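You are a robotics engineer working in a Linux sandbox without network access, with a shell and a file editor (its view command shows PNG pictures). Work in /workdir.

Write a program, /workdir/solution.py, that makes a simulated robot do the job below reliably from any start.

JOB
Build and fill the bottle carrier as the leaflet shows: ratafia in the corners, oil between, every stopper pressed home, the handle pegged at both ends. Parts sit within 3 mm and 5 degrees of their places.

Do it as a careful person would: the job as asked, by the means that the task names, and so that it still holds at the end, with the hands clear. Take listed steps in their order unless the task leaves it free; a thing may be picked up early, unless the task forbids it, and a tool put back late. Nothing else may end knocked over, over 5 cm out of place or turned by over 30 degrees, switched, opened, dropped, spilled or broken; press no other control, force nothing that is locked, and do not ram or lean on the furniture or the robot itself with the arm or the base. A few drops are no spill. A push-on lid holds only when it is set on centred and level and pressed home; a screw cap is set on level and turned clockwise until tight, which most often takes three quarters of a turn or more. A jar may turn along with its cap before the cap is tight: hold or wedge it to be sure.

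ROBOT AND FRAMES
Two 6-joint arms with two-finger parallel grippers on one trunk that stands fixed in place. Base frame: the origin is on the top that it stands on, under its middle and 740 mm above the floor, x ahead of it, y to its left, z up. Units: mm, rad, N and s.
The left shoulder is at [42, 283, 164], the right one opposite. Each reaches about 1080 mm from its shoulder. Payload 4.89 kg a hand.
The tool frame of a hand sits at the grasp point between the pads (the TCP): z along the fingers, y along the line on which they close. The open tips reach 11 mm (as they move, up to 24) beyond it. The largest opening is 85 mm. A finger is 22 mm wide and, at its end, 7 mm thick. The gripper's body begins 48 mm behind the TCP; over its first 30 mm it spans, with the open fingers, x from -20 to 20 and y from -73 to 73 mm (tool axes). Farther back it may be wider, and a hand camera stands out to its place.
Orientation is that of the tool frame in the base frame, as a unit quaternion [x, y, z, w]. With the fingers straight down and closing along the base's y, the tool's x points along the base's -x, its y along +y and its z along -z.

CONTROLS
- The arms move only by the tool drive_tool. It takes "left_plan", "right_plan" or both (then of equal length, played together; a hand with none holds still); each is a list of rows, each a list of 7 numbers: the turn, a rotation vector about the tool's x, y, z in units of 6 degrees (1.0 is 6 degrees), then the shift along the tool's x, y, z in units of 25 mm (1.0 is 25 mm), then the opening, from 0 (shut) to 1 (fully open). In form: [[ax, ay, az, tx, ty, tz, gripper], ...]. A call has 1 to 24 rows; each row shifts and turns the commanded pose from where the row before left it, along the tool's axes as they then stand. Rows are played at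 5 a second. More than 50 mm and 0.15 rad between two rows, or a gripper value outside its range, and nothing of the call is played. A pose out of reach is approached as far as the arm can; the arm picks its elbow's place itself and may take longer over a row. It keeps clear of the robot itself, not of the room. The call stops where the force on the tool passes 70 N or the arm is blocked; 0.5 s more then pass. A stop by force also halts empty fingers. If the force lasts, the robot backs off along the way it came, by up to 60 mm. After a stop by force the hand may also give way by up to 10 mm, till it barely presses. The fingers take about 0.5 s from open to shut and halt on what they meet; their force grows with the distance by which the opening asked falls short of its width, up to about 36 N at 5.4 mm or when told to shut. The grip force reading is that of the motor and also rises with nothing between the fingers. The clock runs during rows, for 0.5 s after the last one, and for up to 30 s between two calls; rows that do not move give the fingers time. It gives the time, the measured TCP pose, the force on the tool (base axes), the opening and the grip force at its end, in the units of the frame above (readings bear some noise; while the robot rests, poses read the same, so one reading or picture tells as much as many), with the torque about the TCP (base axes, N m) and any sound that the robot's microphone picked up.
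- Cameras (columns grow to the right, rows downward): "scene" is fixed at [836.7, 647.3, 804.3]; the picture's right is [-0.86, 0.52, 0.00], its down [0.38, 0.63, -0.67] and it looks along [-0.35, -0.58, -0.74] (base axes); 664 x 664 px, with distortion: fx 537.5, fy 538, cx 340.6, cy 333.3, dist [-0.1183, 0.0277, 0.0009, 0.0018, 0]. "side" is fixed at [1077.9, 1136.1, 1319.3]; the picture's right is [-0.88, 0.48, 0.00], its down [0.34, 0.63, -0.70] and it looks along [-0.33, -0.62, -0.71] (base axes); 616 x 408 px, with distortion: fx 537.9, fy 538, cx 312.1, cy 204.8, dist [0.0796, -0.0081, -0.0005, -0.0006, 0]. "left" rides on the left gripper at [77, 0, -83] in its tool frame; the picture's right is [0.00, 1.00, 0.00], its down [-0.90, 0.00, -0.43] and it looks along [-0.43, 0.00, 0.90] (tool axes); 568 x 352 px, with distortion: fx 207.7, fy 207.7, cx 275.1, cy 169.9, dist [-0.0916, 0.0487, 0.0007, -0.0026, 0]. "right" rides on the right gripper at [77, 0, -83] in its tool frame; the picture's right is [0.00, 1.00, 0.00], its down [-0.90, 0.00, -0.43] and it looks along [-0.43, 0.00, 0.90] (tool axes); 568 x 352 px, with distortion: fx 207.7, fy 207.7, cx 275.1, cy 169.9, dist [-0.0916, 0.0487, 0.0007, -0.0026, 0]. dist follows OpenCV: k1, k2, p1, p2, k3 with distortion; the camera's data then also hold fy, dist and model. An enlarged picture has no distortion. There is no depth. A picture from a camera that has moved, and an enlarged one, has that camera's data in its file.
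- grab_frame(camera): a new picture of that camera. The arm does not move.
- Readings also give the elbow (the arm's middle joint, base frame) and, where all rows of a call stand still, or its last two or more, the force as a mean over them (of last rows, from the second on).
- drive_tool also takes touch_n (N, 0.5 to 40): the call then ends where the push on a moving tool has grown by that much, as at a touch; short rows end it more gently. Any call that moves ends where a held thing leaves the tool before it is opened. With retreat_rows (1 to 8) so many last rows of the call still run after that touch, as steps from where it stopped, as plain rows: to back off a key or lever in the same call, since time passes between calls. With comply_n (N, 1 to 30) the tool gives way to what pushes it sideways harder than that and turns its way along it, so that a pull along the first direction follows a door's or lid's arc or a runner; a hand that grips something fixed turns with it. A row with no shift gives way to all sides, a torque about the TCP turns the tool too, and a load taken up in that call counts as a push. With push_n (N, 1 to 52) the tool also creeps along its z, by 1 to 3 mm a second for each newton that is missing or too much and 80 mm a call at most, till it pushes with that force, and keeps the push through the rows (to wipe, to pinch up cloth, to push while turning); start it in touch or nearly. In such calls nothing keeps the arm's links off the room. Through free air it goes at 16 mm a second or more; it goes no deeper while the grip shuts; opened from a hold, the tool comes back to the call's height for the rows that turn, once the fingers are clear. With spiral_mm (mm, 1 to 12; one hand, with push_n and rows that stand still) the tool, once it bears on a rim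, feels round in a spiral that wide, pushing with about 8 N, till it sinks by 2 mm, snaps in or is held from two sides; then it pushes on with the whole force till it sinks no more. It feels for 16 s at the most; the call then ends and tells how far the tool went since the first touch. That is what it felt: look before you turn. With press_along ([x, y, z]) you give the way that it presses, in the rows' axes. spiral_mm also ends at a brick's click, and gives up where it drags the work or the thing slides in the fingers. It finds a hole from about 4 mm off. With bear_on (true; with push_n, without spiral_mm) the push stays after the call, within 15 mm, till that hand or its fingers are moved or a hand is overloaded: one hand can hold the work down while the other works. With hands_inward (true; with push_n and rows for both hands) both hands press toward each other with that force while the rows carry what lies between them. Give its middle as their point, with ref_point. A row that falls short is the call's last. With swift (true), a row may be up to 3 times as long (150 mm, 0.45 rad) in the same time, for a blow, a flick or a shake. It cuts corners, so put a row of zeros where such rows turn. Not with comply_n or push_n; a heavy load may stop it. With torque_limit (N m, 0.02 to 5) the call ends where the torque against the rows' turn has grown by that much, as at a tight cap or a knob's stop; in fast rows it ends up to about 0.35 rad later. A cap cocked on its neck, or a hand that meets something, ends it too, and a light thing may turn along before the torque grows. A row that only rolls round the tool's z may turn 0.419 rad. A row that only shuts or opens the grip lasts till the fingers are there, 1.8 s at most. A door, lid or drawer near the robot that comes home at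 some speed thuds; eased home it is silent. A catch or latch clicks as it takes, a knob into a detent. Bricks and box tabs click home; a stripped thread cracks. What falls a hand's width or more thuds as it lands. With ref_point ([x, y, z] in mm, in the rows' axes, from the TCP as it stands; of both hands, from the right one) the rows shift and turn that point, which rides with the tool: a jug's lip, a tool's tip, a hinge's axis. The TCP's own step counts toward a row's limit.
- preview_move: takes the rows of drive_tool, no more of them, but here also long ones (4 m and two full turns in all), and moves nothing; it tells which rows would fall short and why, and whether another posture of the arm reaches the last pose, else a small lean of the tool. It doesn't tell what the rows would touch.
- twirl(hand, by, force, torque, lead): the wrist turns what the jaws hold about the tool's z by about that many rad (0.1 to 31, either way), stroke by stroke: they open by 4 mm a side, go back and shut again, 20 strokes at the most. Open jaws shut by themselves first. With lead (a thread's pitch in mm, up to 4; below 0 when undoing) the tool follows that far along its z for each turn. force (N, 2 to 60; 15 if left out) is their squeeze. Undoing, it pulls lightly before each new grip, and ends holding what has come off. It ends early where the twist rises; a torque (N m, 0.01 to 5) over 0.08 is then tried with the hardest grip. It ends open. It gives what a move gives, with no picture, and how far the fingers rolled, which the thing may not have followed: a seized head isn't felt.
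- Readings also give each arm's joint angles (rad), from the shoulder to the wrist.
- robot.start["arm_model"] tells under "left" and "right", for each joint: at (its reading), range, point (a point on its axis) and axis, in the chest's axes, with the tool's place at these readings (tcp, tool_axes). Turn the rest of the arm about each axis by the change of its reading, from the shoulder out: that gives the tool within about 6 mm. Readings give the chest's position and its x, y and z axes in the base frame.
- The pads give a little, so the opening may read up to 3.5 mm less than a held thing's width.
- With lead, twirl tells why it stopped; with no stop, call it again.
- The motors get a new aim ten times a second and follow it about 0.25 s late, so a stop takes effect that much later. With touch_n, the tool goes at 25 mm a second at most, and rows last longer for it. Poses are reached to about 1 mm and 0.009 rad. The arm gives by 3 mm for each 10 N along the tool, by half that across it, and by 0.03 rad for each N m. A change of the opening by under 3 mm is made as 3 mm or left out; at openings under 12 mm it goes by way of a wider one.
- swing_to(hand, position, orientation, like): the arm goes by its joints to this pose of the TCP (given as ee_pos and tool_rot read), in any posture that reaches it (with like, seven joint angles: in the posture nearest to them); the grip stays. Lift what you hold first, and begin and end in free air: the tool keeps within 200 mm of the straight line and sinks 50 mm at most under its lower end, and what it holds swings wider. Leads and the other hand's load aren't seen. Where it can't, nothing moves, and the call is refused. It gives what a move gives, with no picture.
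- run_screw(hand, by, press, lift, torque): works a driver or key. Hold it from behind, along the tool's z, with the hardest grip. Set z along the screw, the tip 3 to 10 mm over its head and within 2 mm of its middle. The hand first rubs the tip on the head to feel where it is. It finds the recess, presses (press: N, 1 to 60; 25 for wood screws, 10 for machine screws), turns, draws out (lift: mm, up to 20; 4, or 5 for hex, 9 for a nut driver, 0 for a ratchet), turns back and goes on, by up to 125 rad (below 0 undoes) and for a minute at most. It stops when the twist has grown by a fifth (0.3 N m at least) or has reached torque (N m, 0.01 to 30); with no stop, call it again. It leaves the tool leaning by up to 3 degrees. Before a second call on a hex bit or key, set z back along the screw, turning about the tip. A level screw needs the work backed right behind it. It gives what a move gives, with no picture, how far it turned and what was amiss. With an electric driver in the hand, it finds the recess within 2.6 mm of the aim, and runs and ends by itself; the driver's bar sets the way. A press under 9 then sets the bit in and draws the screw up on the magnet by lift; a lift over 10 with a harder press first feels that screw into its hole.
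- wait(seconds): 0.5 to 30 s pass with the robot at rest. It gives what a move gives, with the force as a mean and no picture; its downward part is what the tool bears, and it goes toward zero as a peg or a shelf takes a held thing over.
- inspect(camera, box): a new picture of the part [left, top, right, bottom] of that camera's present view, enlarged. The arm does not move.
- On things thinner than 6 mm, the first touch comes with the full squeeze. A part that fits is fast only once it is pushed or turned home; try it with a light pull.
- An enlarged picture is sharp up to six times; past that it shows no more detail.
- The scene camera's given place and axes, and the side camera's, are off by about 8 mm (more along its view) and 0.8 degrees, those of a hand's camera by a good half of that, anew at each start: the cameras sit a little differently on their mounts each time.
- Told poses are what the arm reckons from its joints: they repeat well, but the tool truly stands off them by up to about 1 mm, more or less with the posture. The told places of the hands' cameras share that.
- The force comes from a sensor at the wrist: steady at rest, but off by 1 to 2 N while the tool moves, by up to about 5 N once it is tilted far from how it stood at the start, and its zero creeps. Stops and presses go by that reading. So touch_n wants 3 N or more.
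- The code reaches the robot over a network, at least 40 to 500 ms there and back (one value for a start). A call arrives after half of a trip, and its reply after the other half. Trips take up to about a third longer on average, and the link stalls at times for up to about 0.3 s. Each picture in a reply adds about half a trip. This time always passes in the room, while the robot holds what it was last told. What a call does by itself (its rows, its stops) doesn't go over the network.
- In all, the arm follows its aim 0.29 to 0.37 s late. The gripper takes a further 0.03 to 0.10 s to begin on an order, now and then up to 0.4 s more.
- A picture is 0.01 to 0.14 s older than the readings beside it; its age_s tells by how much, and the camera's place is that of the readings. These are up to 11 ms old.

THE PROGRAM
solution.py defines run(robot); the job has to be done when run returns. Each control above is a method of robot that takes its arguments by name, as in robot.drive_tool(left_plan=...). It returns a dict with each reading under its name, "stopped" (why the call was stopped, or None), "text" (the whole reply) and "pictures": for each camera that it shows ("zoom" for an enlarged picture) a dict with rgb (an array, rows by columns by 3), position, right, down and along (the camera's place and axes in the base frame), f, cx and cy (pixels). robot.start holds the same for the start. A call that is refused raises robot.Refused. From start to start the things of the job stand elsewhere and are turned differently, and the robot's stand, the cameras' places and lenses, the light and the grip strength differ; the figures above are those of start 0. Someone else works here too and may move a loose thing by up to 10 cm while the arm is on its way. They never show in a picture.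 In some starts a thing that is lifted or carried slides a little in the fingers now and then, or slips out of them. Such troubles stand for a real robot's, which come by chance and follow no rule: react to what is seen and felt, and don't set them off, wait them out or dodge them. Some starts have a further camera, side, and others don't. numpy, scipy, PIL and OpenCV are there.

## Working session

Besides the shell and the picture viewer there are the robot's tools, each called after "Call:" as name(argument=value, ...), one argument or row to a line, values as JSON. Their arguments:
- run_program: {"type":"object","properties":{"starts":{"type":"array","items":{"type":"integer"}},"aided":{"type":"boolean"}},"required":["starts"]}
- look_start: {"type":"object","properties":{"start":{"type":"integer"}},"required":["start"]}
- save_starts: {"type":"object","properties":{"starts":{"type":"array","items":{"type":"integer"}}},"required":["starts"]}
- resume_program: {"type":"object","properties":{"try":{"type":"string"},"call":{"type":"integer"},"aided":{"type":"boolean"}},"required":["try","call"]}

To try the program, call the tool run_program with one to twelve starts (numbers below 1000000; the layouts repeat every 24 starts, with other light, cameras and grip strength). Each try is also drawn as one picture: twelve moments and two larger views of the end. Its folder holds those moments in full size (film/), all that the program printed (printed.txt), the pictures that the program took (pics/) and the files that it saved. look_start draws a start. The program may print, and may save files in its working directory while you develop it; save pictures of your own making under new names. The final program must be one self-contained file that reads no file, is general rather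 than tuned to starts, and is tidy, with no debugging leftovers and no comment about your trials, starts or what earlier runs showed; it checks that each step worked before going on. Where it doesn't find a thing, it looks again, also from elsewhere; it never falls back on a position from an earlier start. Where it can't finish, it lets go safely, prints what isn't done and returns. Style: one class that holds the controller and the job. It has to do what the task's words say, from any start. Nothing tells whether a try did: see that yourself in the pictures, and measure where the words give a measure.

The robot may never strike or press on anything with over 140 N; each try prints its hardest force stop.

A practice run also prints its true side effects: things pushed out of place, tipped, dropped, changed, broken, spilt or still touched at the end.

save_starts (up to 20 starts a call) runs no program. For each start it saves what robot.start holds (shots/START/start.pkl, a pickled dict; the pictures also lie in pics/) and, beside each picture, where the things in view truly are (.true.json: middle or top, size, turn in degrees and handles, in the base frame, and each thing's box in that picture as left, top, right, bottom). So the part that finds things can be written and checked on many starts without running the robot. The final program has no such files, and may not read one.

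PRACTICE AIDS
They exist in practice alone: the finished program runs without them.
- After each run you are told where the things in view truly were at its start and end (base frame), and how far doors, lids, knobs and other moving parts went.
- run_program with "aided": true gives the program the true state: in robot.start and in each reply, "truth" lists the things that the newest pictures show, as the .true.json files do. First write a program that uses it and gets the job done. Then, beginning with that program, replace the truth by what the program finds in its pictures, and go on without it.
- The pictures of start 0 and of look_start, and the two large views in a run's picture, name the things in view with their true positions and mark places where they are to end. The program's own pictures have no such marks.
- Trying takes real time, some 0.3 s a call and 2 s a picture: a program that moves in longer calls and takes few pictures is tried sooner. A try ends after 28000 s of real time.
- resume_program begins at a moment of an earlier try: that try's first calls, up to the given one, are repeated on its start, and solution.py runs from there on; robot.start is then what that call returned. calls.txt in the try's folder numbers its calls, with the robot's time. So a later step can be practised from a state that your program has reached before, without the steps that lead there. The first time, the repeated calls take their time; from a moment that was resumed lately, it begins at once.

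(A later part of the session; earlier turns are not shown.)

```bash
cd /workdir; cat dev/p1_*.py dev/p2_*.py
```

```text
"""Builds and fills the bottle carrier: dividers, bottles, stoppers, handle, pegs.

Lengths are in mm, angles in rad, forces in N. A pose is a 4 x 4 matrix.
"""
import heapq
from itertools import islice
from types import SimpleNamespace as Bag

import cv2
import numpy as np
from scipy import ndimage, optimize
from scipy.spatial.transform import Rotation

X, Y, Z = np.eye(3)
DEG = np.pi / 180
HANDS = ("left", "right")


# ---------------------------------------------------------------- poses

def shift(x=0.0, y=0.0, z=0.0):
    pose = np.eye(4)
    pose[:3, 3] = x, y, z
    return pose


def turn(rotvec):
    pose = np.eye(4)
    pose[:3, :3] = cv2.Rodrigues(np.asarray(rotvec, float))[0]
    return pose


def nudge(step):
    """The pose of a step [shift, rotation vector]."""
    return shift(*step[:3]) @ turn(step[3:])


def step_of(pose):
    return np.r_[pose[:3, 3], Rotation.from_matrix(pose[:3, :3]).as_rotvec()]


def inv(pose):
    back = np.eye(4)
    back[:3, :3] = pose[:3, :3].T
    back[:3, 3] = -pose[:3, :3].T @ pose[:3, 3]
    return back


def apply(pose, points):
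    return np.asarray(points, float) @ pose[:3, :3].T + pose[:3, 3]


def flat(x, y, yaw=0.0, z=0.0):
    return shift(x, y, z) @ turn(Z * yaw)


def yaw_of(pose):
    return np.arctan2(pose[1, 0], pose[0, 0])


def tilt_of(pose):
    return np.arccos(np.clip(abs(pose[2, 2]), 0, 1))


def wrap(angle, period=2 * np.pi):
    return (angle + period / 2) % period - period / 2


def unit(v):
    return v / np.maximum(np.linalg.norm(v, axis=-1, keepdims=True), 1e-9)


def apart(a, b):
    """The distance of two poses, seen from above."""
    return np.linalg.norm(a[:2, 3] - b[:2, 3])


def hand_pose(point, heading=0.0, lean=0.0):
    """Fingers down at point, the camera facing the heading; lean swings the fingers that way."""
    return flat(point[0], point[1], heading, point[2]) @ turn(Y * (np.pi - lean))


def heading_of(tool):
    return np.arctan2(-tool[0, 1], tool[1, 1])


CAMERA = shift(77, 0, -83) @ turn(Y * -25.5 * DEG) @ turn(Z * np.pi / 2)


def camera_pose(picture):
    axes = np.array([picture[k] for k in ("right", "down", "along")], float).T
    u, _, vt = np.linalg.svd(axes)
    pose = shift(*picture["position"])
    pose[:3, :3] = u @ vt
    return pose


# ---------------------------------------------------------------- solids

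def block(x0, x1, y0, y1, z0, z1):
    """A box: the pose of its middle, its half sizes, and that it is not round."""
    lo, hi = np.array([x0, y0, z0], float), np.array([x1, y1, z1], float)
    return shift(*(lo + hi) / 2), abs(hi - lo) / 2, False


def drum(radius, z0, z1):
    return block(-radius, radius, -radius, radius, z0, z1)[:2] + (True,)


def placed(pose, blocks):
    return [(pose @ frame, half, is_round) for frame, half, is_round in blocks]


def pack(blocks):
    """Blocks as arrays of their axes, middles, half sizes and roundness."""
    frames, halves, is_round = (np.array(column) for column in zip(*blocks))
    return frames[:, :3, :3], frames[:, :3, 3], halves, is_round


def distances(packed, points):
    """The signed distance from each packed block to each point."""
    axes, middles, halves, is_round = packed
    local = abs((points[None] - middles[:, None]) @ axes)
    local[is_round, :, :2] = np.linalg.norm(local[is_round, :, :2], axis=2, keepdims=True) * [1, 0]
    out = local - halves[:, None]
    return np.linalg.norm(np.maximum(out, 0), axis=2) + np.minimum(out.max(axis=2), 0)


def distance_to(blocks, points):
    return distances(pack(blocks), points).min(axis=0)


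def gap(some, others):
    """The least distance between two sets of spheres, each given as middles and radii."""
    return (np.linalg.norm(some[0][:, None] - others[0], axis=2) - some[1][:, None] - others[1]).min()


def hidden(eye, points, blocks):
    """Which of the points lie behind a block."""
    if not blocks or not len(points):
        return np.zeros(len(points), bool)
    axes, middles, halves, is_round = pack(blocks)
    origin = (eye - middles)[:, None] @ axes
    way = unit(points - eye)[None] @ axes
    way[abs(way) < 1e-9] = 1e-9
    a, b = (-halves[:, None] - origin) / way, (halves[:, None] - origin) / way
    enter, leave = np.minimum(a, b), np.maximum(a, b)
    o, w = origin[is_round, :, :2], way[is_round, :, :2]
    nearest = -(o * w).sum(2) / (w * w).sum(2)
    room = halves[is_round, :1] ** 2 - ((o + w * nearest[..., None]) ** 2).sum(2)
    chord = np.sqrt(np.maximum(room, 0) / (w * w).sum(2))
    enter[is_round, :, :2], leave[is_round, :, :2] = (nearest - chord)[..., None], (nearest + chord)[..., None]
    enter, leave = enter.max(axis=2), leave.min(axis=2)
    return ((leave > enter + 0.5) & (leave > 5) & (enter < np.linalg.norm(points - eye, axis=1) - 2)).any(axis=0)


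def skin(blocks, pitch):
    """Points all over the blocks' surfaces."""
    points = []
    for frame, half, is_round in blocks:
        ticks = [np.linspace(-1, 1, int(2 * h / pitch) + 2) for h in half]
        grid = np.stack(np.meshgrid(*ticks), -1).reshape(-1, 3)
        grid = grid[abs(grid).max(axis=1) > 0.999]
        if is_round:
            grid[:, :2] = unit(grid[:, :2]) * abs(grid[:, :2]).max(axis=1, keepdims=True)
        points.append(apply(frame, grid * half))
    return np.vstack(points)


# ---------------------------------------------------------------- edges
# An edge sample is a row: point, direction, the normals of its two faces, and
# whether it shows also where both faces are seen.

def ridge(a, b, normal1, normal2, pitch, sharp=True):
    a, b = np.asarray(a, float), np.asarray(b, float)
    count = max(1, round(np.linalg.norm(b - a) / pitch))
    points = a + (b - a) * ((np.arange(count) + 0.5) / count)[:, None]
    return np.c_[points, np.tile(np.r_[unit(b - a), normal1, normal2, sharp], (count, 1))]


def edges_of(blocks, pitch):
    """The outer edges of blocks that are joined to one body."""
    rows = []
    for frame, half, _ in blocks:
        for along, first, second in ((X, Z, Y), (Y, Z, X), (Z, X, Y)):
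            for n1, n2 in ((first * i, second * j) for i in (1, -1) for j in (1, -1)):
                middle = frame[:3, 3] + (n1 + n2) * half
                n1, n2 = (n2, n1) if n1[2] < 0 else (n1, n2)
                rows.append(ridge(middle - along * half, middle + along * half, n1, n2, pitch, n1[2] > 0))
    rows = np.vstack(rows)
    aside = (rows[:, 6:9] - rows[:, 9:12]) * 0.3
    return rows[(distance_to(blocks, rows[:, :3] + aside) > 0) & (distance_to(blocks, rows[:, :3] - aside) > 0)]


def lathe(profile, pitch, sharp=(), facets=48):
    """The edges of a profile [(radius, z), ...], listed from below, that is turned about z."""
    profile = np.array(profile, float)
    slopes = unit(np.diff(profile, axis=0))
    normals = np.c_[slopes[:, 1], np.zeros(len(slopes)), -slopes[:, 0]]
    points = np.c_[profile[:, 0], np.zeros(len(profile)), profile[:, 1]]
    half = turn(Z * np.pi / facets)[:3, :3]
    rows = [ridge(points[i], points[i + 1], half @ n, half.T @ n, pitch, False)
            for i, n in enumerate(normals) if abs(n[2]) < 0.6]
    rows += [np.r_[points[i], Y, normals[i], normals[i - 1], i in sharp][None] for i in range(1, len(normals))]
    return np.vstack([moved(turn(Z * 2 * np.pi * k / facets), np.vstack(rows)) for k in range(facets)])


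def ring(radius, facets=48):
    """The edge of a hole in a face that looks along z."""
    row = np.r_[X * radius, Y, Z, -X, True][None]
    return np.vstack([moved(turn(Z * 2 * np.pi * k / facets), row) for k in range(facets)])


def moved(pose, edges):
    turned = (edges[:, :12].reshape(-1, 4, 3) @ pose[:3, :3].T).reshape(-1, 12)
    return np.c_[turned[:, :3] + pose[:3, 3], turned[:, 3:], edges[:, 12]]


# ---------------------------------------------------------------- the parts
# Each part's origin is under its middle; a peg's is in the middle of its head.

SIDES = (1, -1)
RIM, FLOOR, CELL = 58.0, 6.0, 53.0
SOCKET_FACE, SOCKET_FLOOR, HOLE_HEIGHT = 99.7, 12.0, 36.0
BOTTLE_HEIGHT, CORK_HEIGHT, SHANK = 125.0, 29.0, 14.0
HANDLE_HEIGHT, BAR_HEIGHT, BAR_RADIUS = 175.0, 163.0, 9.0
PIN_TIP = 30.0
ALONG_X = turn(Y * np.pi / 2)

BRIGHT = (1.0, 0.0, 0.0)
REDDER = (0.7, -1.0, 0.0)


def shape(blocks, edges, tone=None):
    """Tone is the mix of red, green and blue in which the part stands out from what is behind it."""
    return Bag(blocks=blocks, edges=edges, tone=tone, skin=skin(blocks, 12))


def boxy(blocks, pitch, tone=None):
    return shape(blocks, edges_of(blocks, pitch), tone)


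def carrier_shape():
    blocks = [block(-85, 85, -58.5, 58.5, 0, FLOOR)]
    for s in SIDES:
        blocks += [block(-85, 85, s * 50.5, s * 58.5, 0, RIM), block(s * 77, s * 85, -50.5, 50.5, 0, RIM),
                   block(s * 93.6, s * SOCKET_FACE, -18.4, 18.4, 0, RIM)]
        blocks += [block(s * 85, s * 93.6, t * 11.4, t * 18.4, 0, RIM) for t in SIDES]
    edges = edges_of(blocks, 2.5)
    return shape(blocks, edges[edges[:, 2] > 10], BRIGHT)


def divider_shape(half_length, slots, slots_up):
    cuts = [-half_length] + [x + s * 2.9 for x in slots for s in (-1, 1)] + [half_length]
    whole, cut = ((0, 25), (25, 50)) if slots_up else ((25, 50), (0, 25))
    blocks = [block(-half_length, half_length, -2.5, 2.5, *whole)]
    return boxy(blocks + [block(a, b, -2.5, 2.5, *cut) for a, b in zip(cuts[::2], cuts[1::2])], 1.5)


def bottle_shape():
    profile = [(0, 0), (19.5, 0), (21.6, 2.5), (21.6, 70), (20.5, 78), (16.5, 87), (12.2, 94), (11, 99),
               (11, 117), (12.5, 118.5), (12.5, 124.3), (11.8, 125), (0, 125)]
    edges = np.vstack([lathe(profile, 3), moved(shift(z=123.8), ring(8.2))])
    return shape([drum(21.6, 0, 78), drum(18, 78, 90), drum(12.5, 90, BOTTLE_HEIGHT)], edges)


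def cork_shape():
    head = [(0, SHANK), (13.4, SHANK), (13.4, 27.4), (11.9, CORK_HEIGHT), (0, CORK_HEIGHT)]
    return shape([drum(8.3, 0, SHANK), drum(13.4, SHANK, 27.4)], lathe(head, 2, sharp=(2, 3)))


def handle_shape():
    legs = [block(s * 85.3, s * 93.3, -11, 11, 0, HANDLE_HEIGHT) for s in SIDES]
    bar = shift(z=BAR_HEIGHT) @ ALONG_X
    edges = np.vstack([edges_of(legs, 2.5), moved(bar, lathe([(BAR_RADIUS, -83), (BAR_RADIUS, 83)], 4))])
    return shape(legs + placed(bar, [drum(BAR_RADIUS, -85.3, 85.3)]), edges)


def peg_shape():
    """The head is a cube with bevelled edges; the pin points along x."""
    rows = [moved(ALONG_X, lathe([(3.5, 9.5), (3.5, PIN_TIP - 3), (2, PIN_TIP), (0, PIN_TIP)], 1, facets=32))]
    faces = [s * axis for axis in (X, Y, Z) for s in SIDES]
    for face, next_face in ((a, b) for a in faces for b in faces if a @ b == 0):
        middle, along = face * 9 + next_face * 7.5, np.cross(face, next_face) * 7.5
        rows.append(ridge(middle - along, middle + along, face, unit(face + next_face), 1, False))
    return shape([block(-9, 9, -9, 9, -9, 9)] + placed(ALONG_X, [drum(3.5, 9, PIN_TIP)]), np.vstack(rows))


def leaflet_shape():
    """The origin is in the middle of the sheet's foot; it faces along x."""
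    slope, sheet = turn(Y * -30 * DEG), [block(-6, 0, -210, 210, 0, 302)]
    stand = [block(-215, -5, -210, 210, 0, 8), block(-150, -80, -170, 170, 0, 130)]
    return shape(placed(slope, sheet) + stand, moved(slope, edges_of(sheet, 5)), BRIGHT)


SHAPES = {
    "carrier": carrier_shape(),
    "long divider": divider_shape(76.6, (-CELL / 2, CELL / 2), True),
    "short divider": divider_shape(50.1, (0,), False),
    "bottle": bottle_shape(),
    "cork": cork_shape(),
    "handle": handle_shape(),
    "peg": peg_shape(),
    "leaflet": leaflet_shape(),
    "rack": boxy([block(-46, 46, -23, 23, 0, 12), block(-41, 41, -10, 10, 12, 24)], 3),
    "tray": boxy([block(-24, 24, -24, 24, 0, 18)], 3),
    "stand": boxy([block(-105, 105, -32, 32, 0, 12)] + [block(s * 79, s * 100, -17, 17, 12, 30) for s in SIDES], 3),
}


MOUTH = Bag(blocks=[], tone=None, edges=np.vstack([moved(shift(z=BOTTLE_HEIGHT - 0.9), ring(8.4)),
                                                   moved(shift(z=BOTTLE_HEIGHT), ring(12.1))]))

# A peg's hole, about the place of the peg.
HOLE = Bag(blocks=[], tone=None, edges=moved(shift(x=9) @ inv(ALONG_X), ring(3.85)))


def seats():
    """The places in the carrier, in the leaflet's order."""
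    cells = [(x, y) for x in (0, CELL, -CELL) for y in (CELL / 2, -CELL / 2)]
    places = [("long divider", flat(0, 0, 0, FLOOR))]
    places += [("short divider", flat(s * CELL / 2, 0, np.pi / 2, FLOOR)) for s in SIDES]
    places += [("bottle", flat(x, y, 0, FLOOR)) for x, y in cells]
    places += [("cork", flat(x, y, 0, FLOOR + BOTTLE_HEIGHT - SHANK)) for x, y in cells]
    places += [("handle", flat(0, 0, 0, SOCKET_FLOOR))]
    places += [("peg", flat(s * (SOCKET_FACE + 9), 0, np.pi * (s > 0), HOLE_HEIGHT)) for s in SIDES]
    return [Bag(kind=kind, pose=pose, oil=kind == "bottle" and pose[0, 3] == 0, part=None, pressed=False)
            for kind, pose in places]


def handling(grasps, hover, lookout, entry, turns, loose, held):
    """How a part is taken and put.

    hover: the height of the last look before it is taken; lookout and entry: where it is held, off its
    place, for a look at the carrier and before it goes in; turns: in how many turns about z it fits
    there; loose and held: how far (mm, degrees) it may be from where it is expected, on the table and
    in the fingers.
    """
    scale = np.array([1, 1, 1, DEG, DEG, DEG])
    return Bag(grasps=grasps, hover=hover, lookout=lookout, entry=entry, loose=loose * scale, held=held * scale,
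               turns=[turn(Z * 2 * np.pi * k / turns) for k in range(turns)])


def pinches(points, headings, thick, opening, leans=(0,), rolls=(0,), depth=0.0):
    """Grasps that put the tips of the shut fingers that deep beyond one of the points; angles in degrees."""
    return [Bag(pose=hand_pose(point, heading * DEG, lean * DEG) @ turn(X * roll * DEG) @ shift(z=depth - tip_reach(thick)),
                thick=thick, opening=opening)
            for point in points for roll in rolls for lean in leans for heading in headings]


# ---------------------------------------------------------------- the robot

POST = [drum(54, 0, 50), drum(32, 50, 100), block(-115, 64, -30, 30, 82, 118)] + placed(
    shift(z=110) @ turn(Y * -15 * DEG), [block(-20, 20, -20, 20, 0, 700)])


def walls(table_front, window_behind):
    """The window wall with its sill and the side wall. The robot has the window in its back, or across the table."""
    blocks = [block(-500, -218, -900, 900, 0, 1200), block(-300, -117, -900, 900, 0, 300),
              block(-300, -107, -900, 900, 245, 305), block(-400, 900, -1100, -860, 0, 1200)]
    return placed(shift(np.clip(table_front - 703, -48, 0)) if window_behind else flat(618, 0, np.pi), blocks)


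def tip_reach(width):
    """How far the fingertips stand beyond the TCP."""
    return 24.3 - 57.15 + np.sqrt(57.15 ** 2 - (width / 2 - 6.5) ** 2)


def hand_blocks(width):
    h, t = width / 2, tip_reach(width)
    blocks = [block(-20, 20, -min(78, 63 + width / 5), min(78, 63 + width / 5), -97, min(-48, t - 72)),
              drum(38, -142, -97), block(-57, -30, -25, 25, -126, -80)]
    for s in SIDES:
        blocks += [block(-11, 11, s * h, s * (h + 7), t - 38, t),
                   block(-12.5, 12.5, s * (h + 7), s * (h + 12.5), t - 40, t - 7),
                   block(-15, 15, s * h, s * (h + 34), t - 56, t - 39),
                   block(-19.5, 19.5, s * h * 0.6, s * min(78, h + 44), t - 72, t - 56)]
    return blocks


CAMERA_BODY = [block(38, 98, -19, 19, -126, -81)]


def pad_shape():
    """The edges of the open pads, as their hand's camera sees them."""
    rows = []
    for s in SIDES:
        inner, outer = s * 42.75, s * 49.45
        rows += [ridge((x, y, -22), (x, y, 6), n1, n2, 0.8)
                 for x, y, n1, n2 in ((-11, inner, -s * Y, -X), (11, inner, -s * Y, X), (11, outer, X, s * Y))]
        rows += [ridge((11, s * 43.8, z), (11, s * 47.6, z), X, Z * np.sign(z), 0.25) for z in (7.95, -26.4)]
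        rows.append(ridge((-7, inner, 11.1), (7, inner, 11.1), -s * Y, Z, 0.4))
    return Bag(blocks=[], edges=np.vstack(rows), tone=None)


PADS = pad_shape()


def arm_spheres(model):
    """Spheres round an arm's links at the model's joint readings: link, middle and radius."""
    p, axis = np.array(model["point"], float), np.array(model["axis"], float)
    aside, tool_z = unit(p[1] - p[0]), np.array(model["tool_axes"][2], float)
    elbow, wrist = p[3] + aside * 131, p[6] - tool_z * 100
    links = [(0, p[0] - Z * 120, p[0] + Z * 20, 66), (0, p[0], p[1] + aside * 20, 62), (1, p[1], elbow, 53),
             (3, elbow + aside * 10, p[3], 58), (3, p[3], p[4], 44), (4, p[4] - aside * 10, p[5], 45),
             (4, p[5] - unit(wrist - p[5]) * 15, wrist, 45), (5, wrist - tool_z * 15, p[6], 44)]
    rows = [np.r_[link, a + (b - a) * t, radius] for link, a, b, radius in links
            for t in np.linspace(0, 1, int(np.linalg.norm(b - a) / 30) + 2)]
    return np.array(rows)


HAND_SPHERES = np.array([[0, 0, -110, 48], [70, 0, -100, 36], [0, 45, -65, 38], [0, -45, -65, 38],
                         [0, 30, -10, 32], [0, -30, -10, 32]], float)


def link_poses(arm, angles):
    """How each link has moved from where the model has it."""
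    poses, pose = [], np.eye(4)
    for point, axis, angle in zip(arm.points, arm.axes, angles - arm.at):
        joint = turn(axis * angle)
        joint[:3, 3] = point - joint[:3, :3] @ point
        pose = pose @ joint
        poses.append(pose)
    return np.array(poses)


def follow(arm, angles, goal, unwind=False):
    """The joint angles near the given ones that put the tool at the goal, or None."""
    for _ in range(30 if unwind else 8):
        poses = link_poses(arm, angles)
        tool = poses[-1] @ arm.tool
        error = np.r_[goal[:3, 3] - tool[:3, 3], 200 * cv2.Rodrigues(goal[:3, :3] @ tool[:3, :3].T)[0].ravel()]
        if np.linalg.norm(error) < 1.0:
            angles = np.r_[angles[:-1], wrap(angles[-1])] if unwind else angles
            inside = (angles >= arm.range[:, 0] + 0.05) & (angles <= arm.range[:, 1] - 0.05)
            return angles if np.all(inside | ~arm.axes.any(axis=1)) else None
        axes = (poses[:, :3, :3] @ arm.axes[..., None])[..., 0]
        points = (poses[:, :3, :3] @ arm.points[..., None])[..., 0] + poses[:, :3, 3]
        slope = np.c_[np.cross(axes, tool[:3, 3] - points), 200 * axes].T
        step = slope.T @ np.linalg.solve(slope @ slope.T + 25 * np.eye(6), error)
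        angles = angles + step / max(1.0, abs(step[:-1]).max() / 0.4)
    return None


def line(start, goal, pace=45.0, swing=0.13, laps=0, ease=False):
    """Poses on the straight way to the goal, one for each row; laps picks the way round."""
    spin = wrap(heading_of(goal) - heading_of(start)) + 2 * np.pi * laps
    rest = step_of(inv(start) @ turn(Z * -spin) @ goal)[3:]
    way = goal[:3, 3] - start[:3, 3]
    count = max(1, int(np.ceil(max(np.linalg.norm(way) / pace, (abs(spin) + np.linalg.norm(rest)) / swing))))
    speeds = np.r_[0.25, 0.6, np.ones(count - 1), 0.5, 0.15] if ease else np.ones(count)
    poses = []
    for t in np.cumsum(speeds) / speeds.sum():
        pose = turn(Z * spin * t) @ start @ turn(rest * t)
        pose[:3, 3] = start[:3, 3] + way * t
        poses.append(pose)
    return poses


BOTH_WAYS, BOARD_LEANS = (0, 180), (0, 15, -15, 28, -28)
HANDLING = {
    "carrier": handling(pinches([(0, s * 54.5, 36) for s in SIDES], BOTH_WAYS, 8, 26), 150, None, None, 1,
                        (8, 8, 0, 0, 0, 4), (6, 2, 6, 3, 3, 2)),
    "long divider": handling(pinches([(x, 0, 33) for x in (0, 49, -49)], BOTH_WAYS, 5, 22, BOARD_LEANS), 90, Z * 74, Z * 74, 2,
                             (8, 8, 0, 2, 0, 5), (9, 0.7, 9, 1, 8, 1)),
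    "short divider": handling(pinches([(x, 0, 33) for x in (24, -24)], BOTH_WAYS, 5, 22, BOARD_LEANS), 70, Z * 74, Z * 74, 2,
                              (8, 8, 0, 2, 0, 5), (9, 0.7, 9, 1, 8, 1)),
    "bottle": handling(pinches([(0, 0, 121)], range(0, 360, 30), 25, 42, (0, 22, -25, -45), depth=17), 70, Z * 143, Z * 143, 12,
                       (8, 8, 0, 0, 0, 0), (6, 0.7, 8, 1, 6, 0)),
    "cork": handling(pinches([(0, 0, 16.5)], range(0, 360, 20), 27, 38), 70, Z * 50, Z * 50, 12,
                     (8, 8, 0, 0, 0, 0), (5, 0.7, 4, 0, 6, 0)),
    "handle": handling(pinches([(0, 0, BAR_HEIGHT)], BOTH_WAYS, 18, 50, (0, 18, -18, 33, -33), (0, 22, -22), 11), 90,
                       Z * 150, Z * 68, 2, (12, 12, 0, 7, 0, 5), (9, 0.7, 6, 6, 5, 1)),
    "peg": handling(pinches([(-4, 0, -3)], [0], 18, 32, [24]), 60, X * -50 + Z * 130, X * -36, 1,
                    (8, 8, 0, 0, 0, 25), (0, 0.7, 5, 0, 10, 2)),
}
# Grasps that serve to move a peg, though not to put it in: across its head, or end to end.
PEG_PINCHES = (pinches([(0, 0, -3)], BOTH_WAYS, 18, 32, (0, 20, -20))
               + pinches([(10.5, 0, -4)], (90, 270), 39, 51, (0, 15, -15)))
```

```bash
cd /workdir; cat dev/p3_*.py dev/p4_*.py
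```

```text
# ---------------------------------------------------------------- fitting shapes to pictures

def make_view(picture, pose, blockers=()):
    """An undistorted picture with its camera's pose and the blocks that hide parts of it."""
    return Bag(rgb=picture["rgb"], pose=pose, f=picture["f"], centre=np.array([picture["cx"], picture["cy"]]),
               blockers=list(blockers), slopes={})


def project(view, points):
    local = (points - view.pose[:3, 3]) @ view.pose[:3, :3]
    return view.centre + view.f * local[..., :2] / np.maximum(local[..., 2:], 1.0)


def in_picture(view, pixels, border=3):
    height, width = view.rgb.shape[:2]
    return ((pixels >= border) & (pixels < [width - 1 - border, height - 1 - border])).all(axis=-1)


def sample(image, pixels):
    where = pixels.astype(np.float32).reshape(-1, pixels.shape[-2], 2)
    values = cv2.remap(image, where, None, cv2.INTER_LINEAR, borderMode=cv2.BORDER_REPLICATE)
    return values.reshape(pixels.shape[:-1] + image.shape[2:])


def contrast(view, pixels, normals, blur, tone):
    """How strong an edge with each normal is at its pixels, relative to the brightness there."""
    key = round(blur, 1)
    if key not in view.slopes:
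        smooth = cv2.GaussianBlur(view.rgb.astype(np.float32), (0, 0), key)
        level = cv2.GaussianBlur(smooth.mean(axis=2), (0, 0), 2 * key + 2)[..., None] + 20
        view.slopes[key] = [cv2.Scharr(smooth, -1, *d) * (key + 0.7) / (13 * level) for d in ((1, 0), (0, 1))]
    across = sum(sample(image, pixels) * normals[..., k:k + 1] for k, image in enumerate(view.slopes[key]))
    return np.linalg.norm(across, axis=-1) / 1.5 if tone is None else np.maximum(-across @ tone, 0)


def outline(part, pose, view, blockers=()):
    """The edge samples of a part that a view shows: points on the part, and outward normals in the picture."""
    eye = apply(inv(pose), view.pose[:3, 3])
    edges = part.edges
    rays = unit(eye - edges[:, :3])
    front1, front2 = (edges[:, 6:9] * rays).sum(1) > 0, (edges[:, 9:12] * rays).sum(1) > 0
    crease = front1 & front2
    keep = ((front1 != front2) | (crease & (edges[:, 12] > 0))) & (abs((edges[:, 3:6] * rays).sum(1)) < 0.97)
    keep &= in_picture(view, project(view, apply(pose, edges[:, :3])), 5)
    edges, crease = edges[keep], crease[keep]
    outward = edges[:, 9:12] + edges[:, 6:9] * np.where(crease, -1, 1)[:, None]
    points = apply(pose, edges[:, :3])
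    seen = ~hidden(eye, edges[:, :3] + 0.7 * (edges[:, 6:9] + edges[:, 9:12]), part.blocks)
    seen &= ~hidden(view.pose[:3, 3], points, view.blockers + list(blockers))
    pixels = project(view, points)
    along = unit(project(view, points + edges[:, 3:6] @ pose[:3, :3].T * 0.1) - pixels)
    normals = np.c_[-along[:, 1], along[:, 0]]
    side = ((project(view, points + outward @ pose[:3, :3].T * 0.1) - pixels) * normals).sum(1)
    return edges[seen, :3], (normals * np.where(side < 0, -1, 1)[:, None])[seen]


def match(part, pose, view, reach, blockers=()):
    """The picture's edge next to each visible sample, within reach (pixels)."""
    points, normals = outline(part, pose, view, blockers)
    if not len(points):
        return Bag(points=points, normals=normals, pixels=normals, found=np.zeros(0, bool), offset=np.zeros(0))
    pixels = project(view, apply(pose, points))
    steps = np.arange(-np.ceil(reach) - 1, np.ceil(reach) + 1.1, 0.5)
    spots = pixels[:, None] + normals[:, None] * steps[:, None]
    along = np.c_[-normals[:, 1], normals[:, 0]][:, None] * 1.5
    profile = sum(contrast(view, spots + along * k, normals[:, None], 0.8, part.tone) for k in (-1, 0, 1)) / 3
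    inner = profile[:, 1:-1]
    peaks = (inner >= profile[:, :-2]) & (inner > profile[:, 2:])
    best = (np.sqrt(inner) * peaks * np.exp(-(steps[1:-1] / reach) ** 2)).argmax(axis=1)
    before, top, after = (profile[np.arange(len(best)), best + k] for k in range(3))
    offset = steps[best + 1] + 0.25 * np.clip((before - after) / np.minimum(before - 2 * top + after, -1e-9), -1, 1)
    found = (top > 0.06) & (top >= before) & (top >= after)
    return Bag(points=points, normals=normals, pixels=pixels + normals * offset[:, None], found=found, offset=offset)


def misfit(view, pose, matches):
    return ((matches.pixels - project(view, apply(pose, matches.points))) * matches.normals).sum(1)[matches.found]


def scale_of(view, pose, part):
    """Pixels for each mm at the part."""
    return view.f / np.linalg.norm(apply(pose, part.edges[:, :3].mean(axis=0)) - view.pose[:3, 3])


def sweep(part, pose, views, span, pivot, blockers, budget):
    """The pose on a grid of +-span round the given one whose edges agree best with the views."""
    arms = part.edges[:, :3] - pivot
    travel = span * np.r_[1, 1, 1, [np.linalg.norm(np.cross(axis, arms), axis=1).max() for axis in (X, Y, Z)]]
    pitch = 0.7
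    while np.prod(2 * np.round(travel / pitch) + 1) > budget:
        pitch *= 1.1
    ticks = [np.linspace(-s, s, 2 * n + 1) if n else [0] for s, n in zip(span, np.round(travel / pitch).astype(int))]
    steps = np.stack(np.meshgrid(*ticks), -1).reshape(-1, 6)
    turns = Rotation.from_rotvec(steps[:, 3:]).as_matrix()
    score = np.zeros(len(steps))
    for view in views:
        points, normals = outline(part, pose, view, blockers)
        if len(points) > 5:
            every = len(points) // 160 + 1
            tried = (points[::every] - pivot) @ turns.transpose(0, 2, 1) + steps[:, None, :3] + pivot
            blur = np.clip(0.45 * pitch * scale_of(view, pose, part), 0.8, 8)
            strength = contrast(view, project(view, apply(pose, tried)), normals[::every], blur, part.tone)
            score += np.tanh(strength / 0.2).sum(axis=1) * np.sqrt(every)
    score *= 1 - 0.04 * ((steps / np.maximum(span, 1e-9)) ** 2).max(axis=1)
    return pose @ shift(*pivot) @ nudge(steps[score.argmax()]) @ shift(*-pivot), pitch


def fit(part, guess, views, span, pivot=(0, 0, 0), blockers=(), budget=2500):
    """The part's pose within about +-span (shift, turn about the pivot, in its own axes) of the guess.

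    Also gives the share of its edges that the pictures bear out, their count and the pose's covariance.
    """
    span, pivot = np.asarray(span, float), np.asarray(pivot, float)
    pose, pitch = sweep(part, guess, views, span, pivot, blockers, budget)
    free = span > 0
    prior = np.diag(1 / span[free] ** 2)
    about = lambda step: shift(*pivot) @ nudge(step) @ shift(*-pivot)
    for reach in (max(1.5 * pitch, 1.5), max(0.7 * pitch, 0.9), 0.6, 0.4):
        scales = [scale_of(view, pose, part) for view in views]
        sets = [match(part, pose, view, max(1.8, reach * s), blockers) for view, s in zip(views, scales)]
        width = np.concatenate([np.full(m.found.sum(), max(0.6, 0.35 * reach * s)) for m, s in zip(sets, scales)])
        errors = lambda at: np.concatenate([misfit(view, at, m) for view, m in zip(views, sets)])
        error = errors(pose)
        slope = np.array([(error - errors(pose @ about(d * 1e-3))) * 1e3 for d in np.eye(6)[free]]).T
        step, drift = np.zeros(6), step_of(shift(*-pivot) @ inv(guess) @ pose @ shift(*pivot))[free]
        for _ in range(6):
            weight = 0.25 / (1 + ((error - slope @ step[free]) / width) ** 2) ** 2
            normal = slope.T @ (slope * weight[:, None]) + prior
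            step[free] = np.linalg.solve(normal, slope.T @ (weight * error) - prior @ drift)
        pose = pose @ about(step)
    close = abs(errors(pose)) < 2 * width
    covariance = np.zeros((6, 6))
    covariance[np.ix_(free, free)] = np.linalg.inv(normal)
    return Bag(pose=pose, share=close.sum() / max(1, sum(len(m.points) for m in sets)), count=close.sum(),
               covariance=covariance)


def calibrate(mount, pad_views, views, carrier):
    """The camera's pose on its hand that best explains its pictures of the pads and of the carrier."""
    part, scale = SHAPES["carrier"], np.array([1, 1, 1, 0.01, 0.01, 0.01])
    fits = [fit(part, carrier, [view], [12, 12, 0, 0, 0, 4 * DEG]) for view in views]
    sights = [(view, f.pose) for view, f in zip(views, fits) if f.count > 100 and f.share > 0.5]
    for reach in (5, 3, 3):
        pads = [(view, match(PADS, view.tool, view, reach)) for view in pad_views]
        rims = [(view, match(part, pose, view, 2)) for view, pose in sights]

        def errors(step):
            for view in pad_views + views:
                view.pose = view.tool @ mount @ nudge(step[:6] * scale)
            at = carrier @ flat(step[6], step[7], step[8] / 100)
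            return np.concatenate([misfit(view, view.tool, m) / 2 for view, m in pads]
                                  + [misfit(view, at, m) for view, m in rims] + [step / 20])

        step = optimize.least_squares(errors, np.zeros(9), loss="cauchy", f_scale=0.5).x
        errors(step)
        mount, carrier = mount @ nudge(step[:6] * scale), carrier @ flat(step[6], step[7], step[8] / 100)
        sights = [(view, carrier) for view, _ in sights]
    return mount if len(sights) > 1 else None


# ---------------------------------------------------------------- searching the table

TABLE = np.array([[-60.0, -600.0], [740.0, 600.0]])


def level_grid(corners, z, pitch):
    return np.stack(np.meshgrid(*(np.arange(a, b, pitch) for a, b in corners.T), [z], indexing="ij"), -1)[:, :, 0]


def tints(view):
    """A picture's colours as log ratios to the bare table's, which is the greenest large area in it."""
    if not hasattr(view, "tints"):
        logs = np.log(view.rgb.astype(np.float32) + 8)
        pixels = project(view, level_grid(TABLE, 0, 8))
        colours = sample(logs, pixels)[in_picture(view, pixels)]
        warmth = colours[:, 0] - colours[:, 1]
        view.tints = logs - np.median(colours[abs(warmth - np.percentile(warmth, 20)) < 0.06], axis=0)
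    return view.tints


def colours_at(views, points):
    """How light, how warm and how yellow most of the views show the points."""
    layers = []
    for view in views:
        pixels = project(view, points)
        covered = np.zeros(view.rgb.shape[:2], np.uint8)
        for frame, half, _ in view.blockers:
            corners = apply(frame, np.array(list(np.ndindex(2, 2, 2))) * 2 * half - half)
            if apply(inv(view.pose), corners)[:, 2].min() > 5:
                cv2.fillConvexPoly(covered, cv2.convexHull(project(view, corners).astype(np.int32)), 1)
        seen = in_picture(view, pixels) & (sample(covered, pixels) == 0)
        layers.append(np.where(seen[..., None], sample(tints(view), pixels), np.inf))
    layers = np.sort(np.stack(layers, -1))
    count = np.isfinite(layers).sum(axis=-1, keepdims=True)
    middle = sum(np.take_along_axis(layers, k, -1) for k in (np.maximum(count - 1, 0) // 2, count // 2)) / 2
    red, green, blue = np.moveaxis(np.nan_to_num(middle[..., 0], posinf=0), -1, 0)
    return Bag(light=red, warm=red - green, yellow=green - blue)


def ramp(value, low, high):
    return np.clip((value - low) / (high - low), 0, 1)


def pale_wood(c):
    return np.maximum(c.light + c.warm, -0.2) * ramp(c.yellow, 0.7, 0.45) * ramp(c.warm, 0.0, 0.25)


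def brown(c):
    return 2.2 * np.clip(c.warm, 0, 0.42) * ramp(c.light, 0.7, 0.5) * ramp(c.yellow, 0.5, 0.3)


def paper(c):
    return ramp(c.light, 0.1, 0.6) * ramp(c.warm, 0.4, 0.3) * ramp(c.yellow, 0.4, 0.2)


def lightness(c):
    return np.clip(c.light, -2, 0.3) + 2


def dots(*corners, count=12):
    """Points along the path through the corners."""
    corners = np.array(corners, float)
    return np.vstack([np.linspace(a, b, count, endpoint=len(corners) == 2) for a, b in zip(corners, corners[1:])])


def outline_dots(x, y, count=8):
    return dots((x, y), (-x, y), (-x, -y), (x, -y), (x, y), count=count)


def arc(radius, start=0.0, length=2 * np.pi):
    angles = start + np.linspace(0, length, 10, endpoint=False)
    return radius * np.c_[np.cos(angles), np.sin(angles)]


def half_arcs(radius):
    return [arc(radius, k * np.pi / 2, np.pi) for k in range(4)]


def sign(colour, z, base, period, on, off, pitch=2.0):
    """How a part whose origin is at height base shows at height z: spots with the colour, and spots without."""
    return Bag(colour=colour, z=z, base=base, period=period, on=on, off=off, pitch=pitch)


def bar_sign(z, base, half, gap):
    on = [dots((0, 0), (s * (half - 24), 0), count=6) for s in SIDES]
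    on += [dots((s * (half - 22), 0), (s * (half - 3), 0), count=5) for s in SIDES]
    off = [dots((-half, s * gap), (half, s * gap)) for s in SIDES]
    off.append(np.vstack([dots((s * (half + 6), 0), (s * (half + 13), 0), count=3) for s in SIDES]))
    return sign(pale_wood, z, base, np.pi, on, off)


SIGNS = {
    "leaflet": sign(paper, 4, 0, 2 * np.pi, [dots((-7, 0), (-7, s * 202)) for s in SIDES],
                    [dots((7, -200), (7, 200), count=20)] + [dots((-5, s * 218), (-20, s * 232), count=4) for s in SIDES], 4),
    "carrier": sign(pale_wood, RIM, 0, np.pi, [outline_dots(81, 54.5)], [outline_dots(92, 65.5)]),
    "handle": bar_sign(176, 12, 92, 20),
    "long divider": bar_sign(60, 12, 76, 10),
    "short divider": bar_sign(60, 12, 50, 10),
    "cork": sign(pale_wood, 34, 6, 0, [arc(4), arc(10)], half_arcs(19)),
    "bottle": sign(lightness, BOTTLE_HEIGHT - 1, 0, 0, half_arcs(10.5), [arc(2), arc(5.5)], 1.5),
    "peg": sign(brown, 12, 9, 2 * np.pi, [outline_dots(6, 6, 2), dots((11, 0), (25, 0), count=5)],
                [dots((15, 10), (30, 10), (38, 0), (30, -10), (15, -10), count=3),
                 dots((8, 16), (-16, 16), (-16, -16), (8, -16), count=4)], 1.5),
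}


def table_top(views):
    """The outline of the table, as far as the views show it."""
    grid = level_grid(TABLE, 0, 6)
    colours = colours_at(views, grid)
    bare = (colours.warm < 0.08) & (abs(colours.yellow) < 0.12) & (abs(colours.light) < 0.6) & (colours.light != 0)
    return cv2.convexHull(grid[ndimage.binary_opening(bare, iterations=3)][:, :2].astype(np.float32))


def within(outline, point):
    """How far a point lies inside an outline."""
    return cv2.pointPolygonTest(outline, (float(point[0]), float(point[1])), True)


def spots(kind, views, corners, table, known, most):
    """The poses on the table, outside of the known blocks, at which the views look most like a part."""
    look = SIGNS[kind]
    grid = level_grid(corners, look.z, look.pitch)
    plan = look.colour(colours_at(views, grid)).astype(np.float32)
    on_table = cv2.fillConvexPoly(np.zeros(plan.shape, np.uint8), ((table - corners[0]) / look.pitch).astype(np.int32)[..., ::-1], 1)
    anchors = np.argwhere((plan > 0.3) & (on_table > 0))
    reach = max(np.linalg.norm(region, axis=1).max() for region in look.on) / look.pitch
    rows = []
    for yaw in np.linspace(0, look.period, int(look.period * reach / 1.3) + 1, endpoint=False):
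        regions = [np.round(region @ turn(Z * yaw)[:2, :2].T / look.pitch).astype(int) for region in look.on + look.off]
        middles, weakest, strongest = anchors - regions[0][0], np.full(len(anchors), np.inf), np.zeros(len(anchors))
        for k, region in enumerate(regions):
            cells = middles[:, None] + region
            mean = plan.take(cells[..., 0] * plan.shape[1] + cells[..., 1], mode="clip").mean(axis=1)
            weakest, strongest = (np.minimum(weakest, mean), strongest) if k < len(look.on) else (weakest, np.maximum(strongest, mean))
            keep = weakest - strongest > 0.3
            middles, weakest, strongest = middles[keep], weakest[keep], strongest[keep]
        rows.append(np.c_[corners[0] + middles * look.pitch, np.full(len(middles), yaw), weakest - strongest])
    rows, found = np.vstack(rows), []
    while len(rows) and len(found) < most:
        x, y, yaw, score = rows[rows[:, 3].argmax()]
        rows = rows[np.hypot(rows[:, 0] - x, rows[:, 1] - y) > 24]
        if within(table, (x, y)) > 5 and distance_to(known, np.array([[x, y, z] for z in (4, 30, 60)])).min() > 5:
            found.append((flat(x, y, yaw, look.base), score))
    return found


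def holds_oil(views, bottle):
    points = apply(bottle, level_grid(np.array([[-6, -6], [7, 7]]), 75, 3))
    return np.median(colours_at(views, points).yellow) > 0.5


def best_views(views, pose, most=5):
    """The views that show a place from nearest by."""
    point = pose[:3, 3] + Z * 40
    showing = [view for view in views if in_picture(view, project(view, point), 15)
               and not hidden(view.pose[:3, 3], point[None], view.blockers)[0]]
    return sorted(showing, key=lambda view: np.linalg.norm(view.pose[:3, 3] - point))[:most]


def find(kind, views, corners, table, known, most):
    """The poses of up to so many parts of a kind, the likeliest first."""
    found = []
    for pose, score in spots(kind, views, corners, table, known, most + 3):
        seen_in = best_views(views, pose)
        if seen_in:
            spin = 4 * DEG * (SIGNS[kind].period > 0) * (1 + 2 * (kind == "peg"))
            result = fit(SHAPES[kind], pose, seen_in, [6, 6, 0, 0, 0, spin], blockers=known, budget=600)
            if result.share > (0.4 if kind == "leaflet" else 0.58) and score * result.share > 0.28:
                found.append((score * result.share, result.pose))
    return [pose for _, pose in sorted(found, key=lambda item: -item[0])[:most]]
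```

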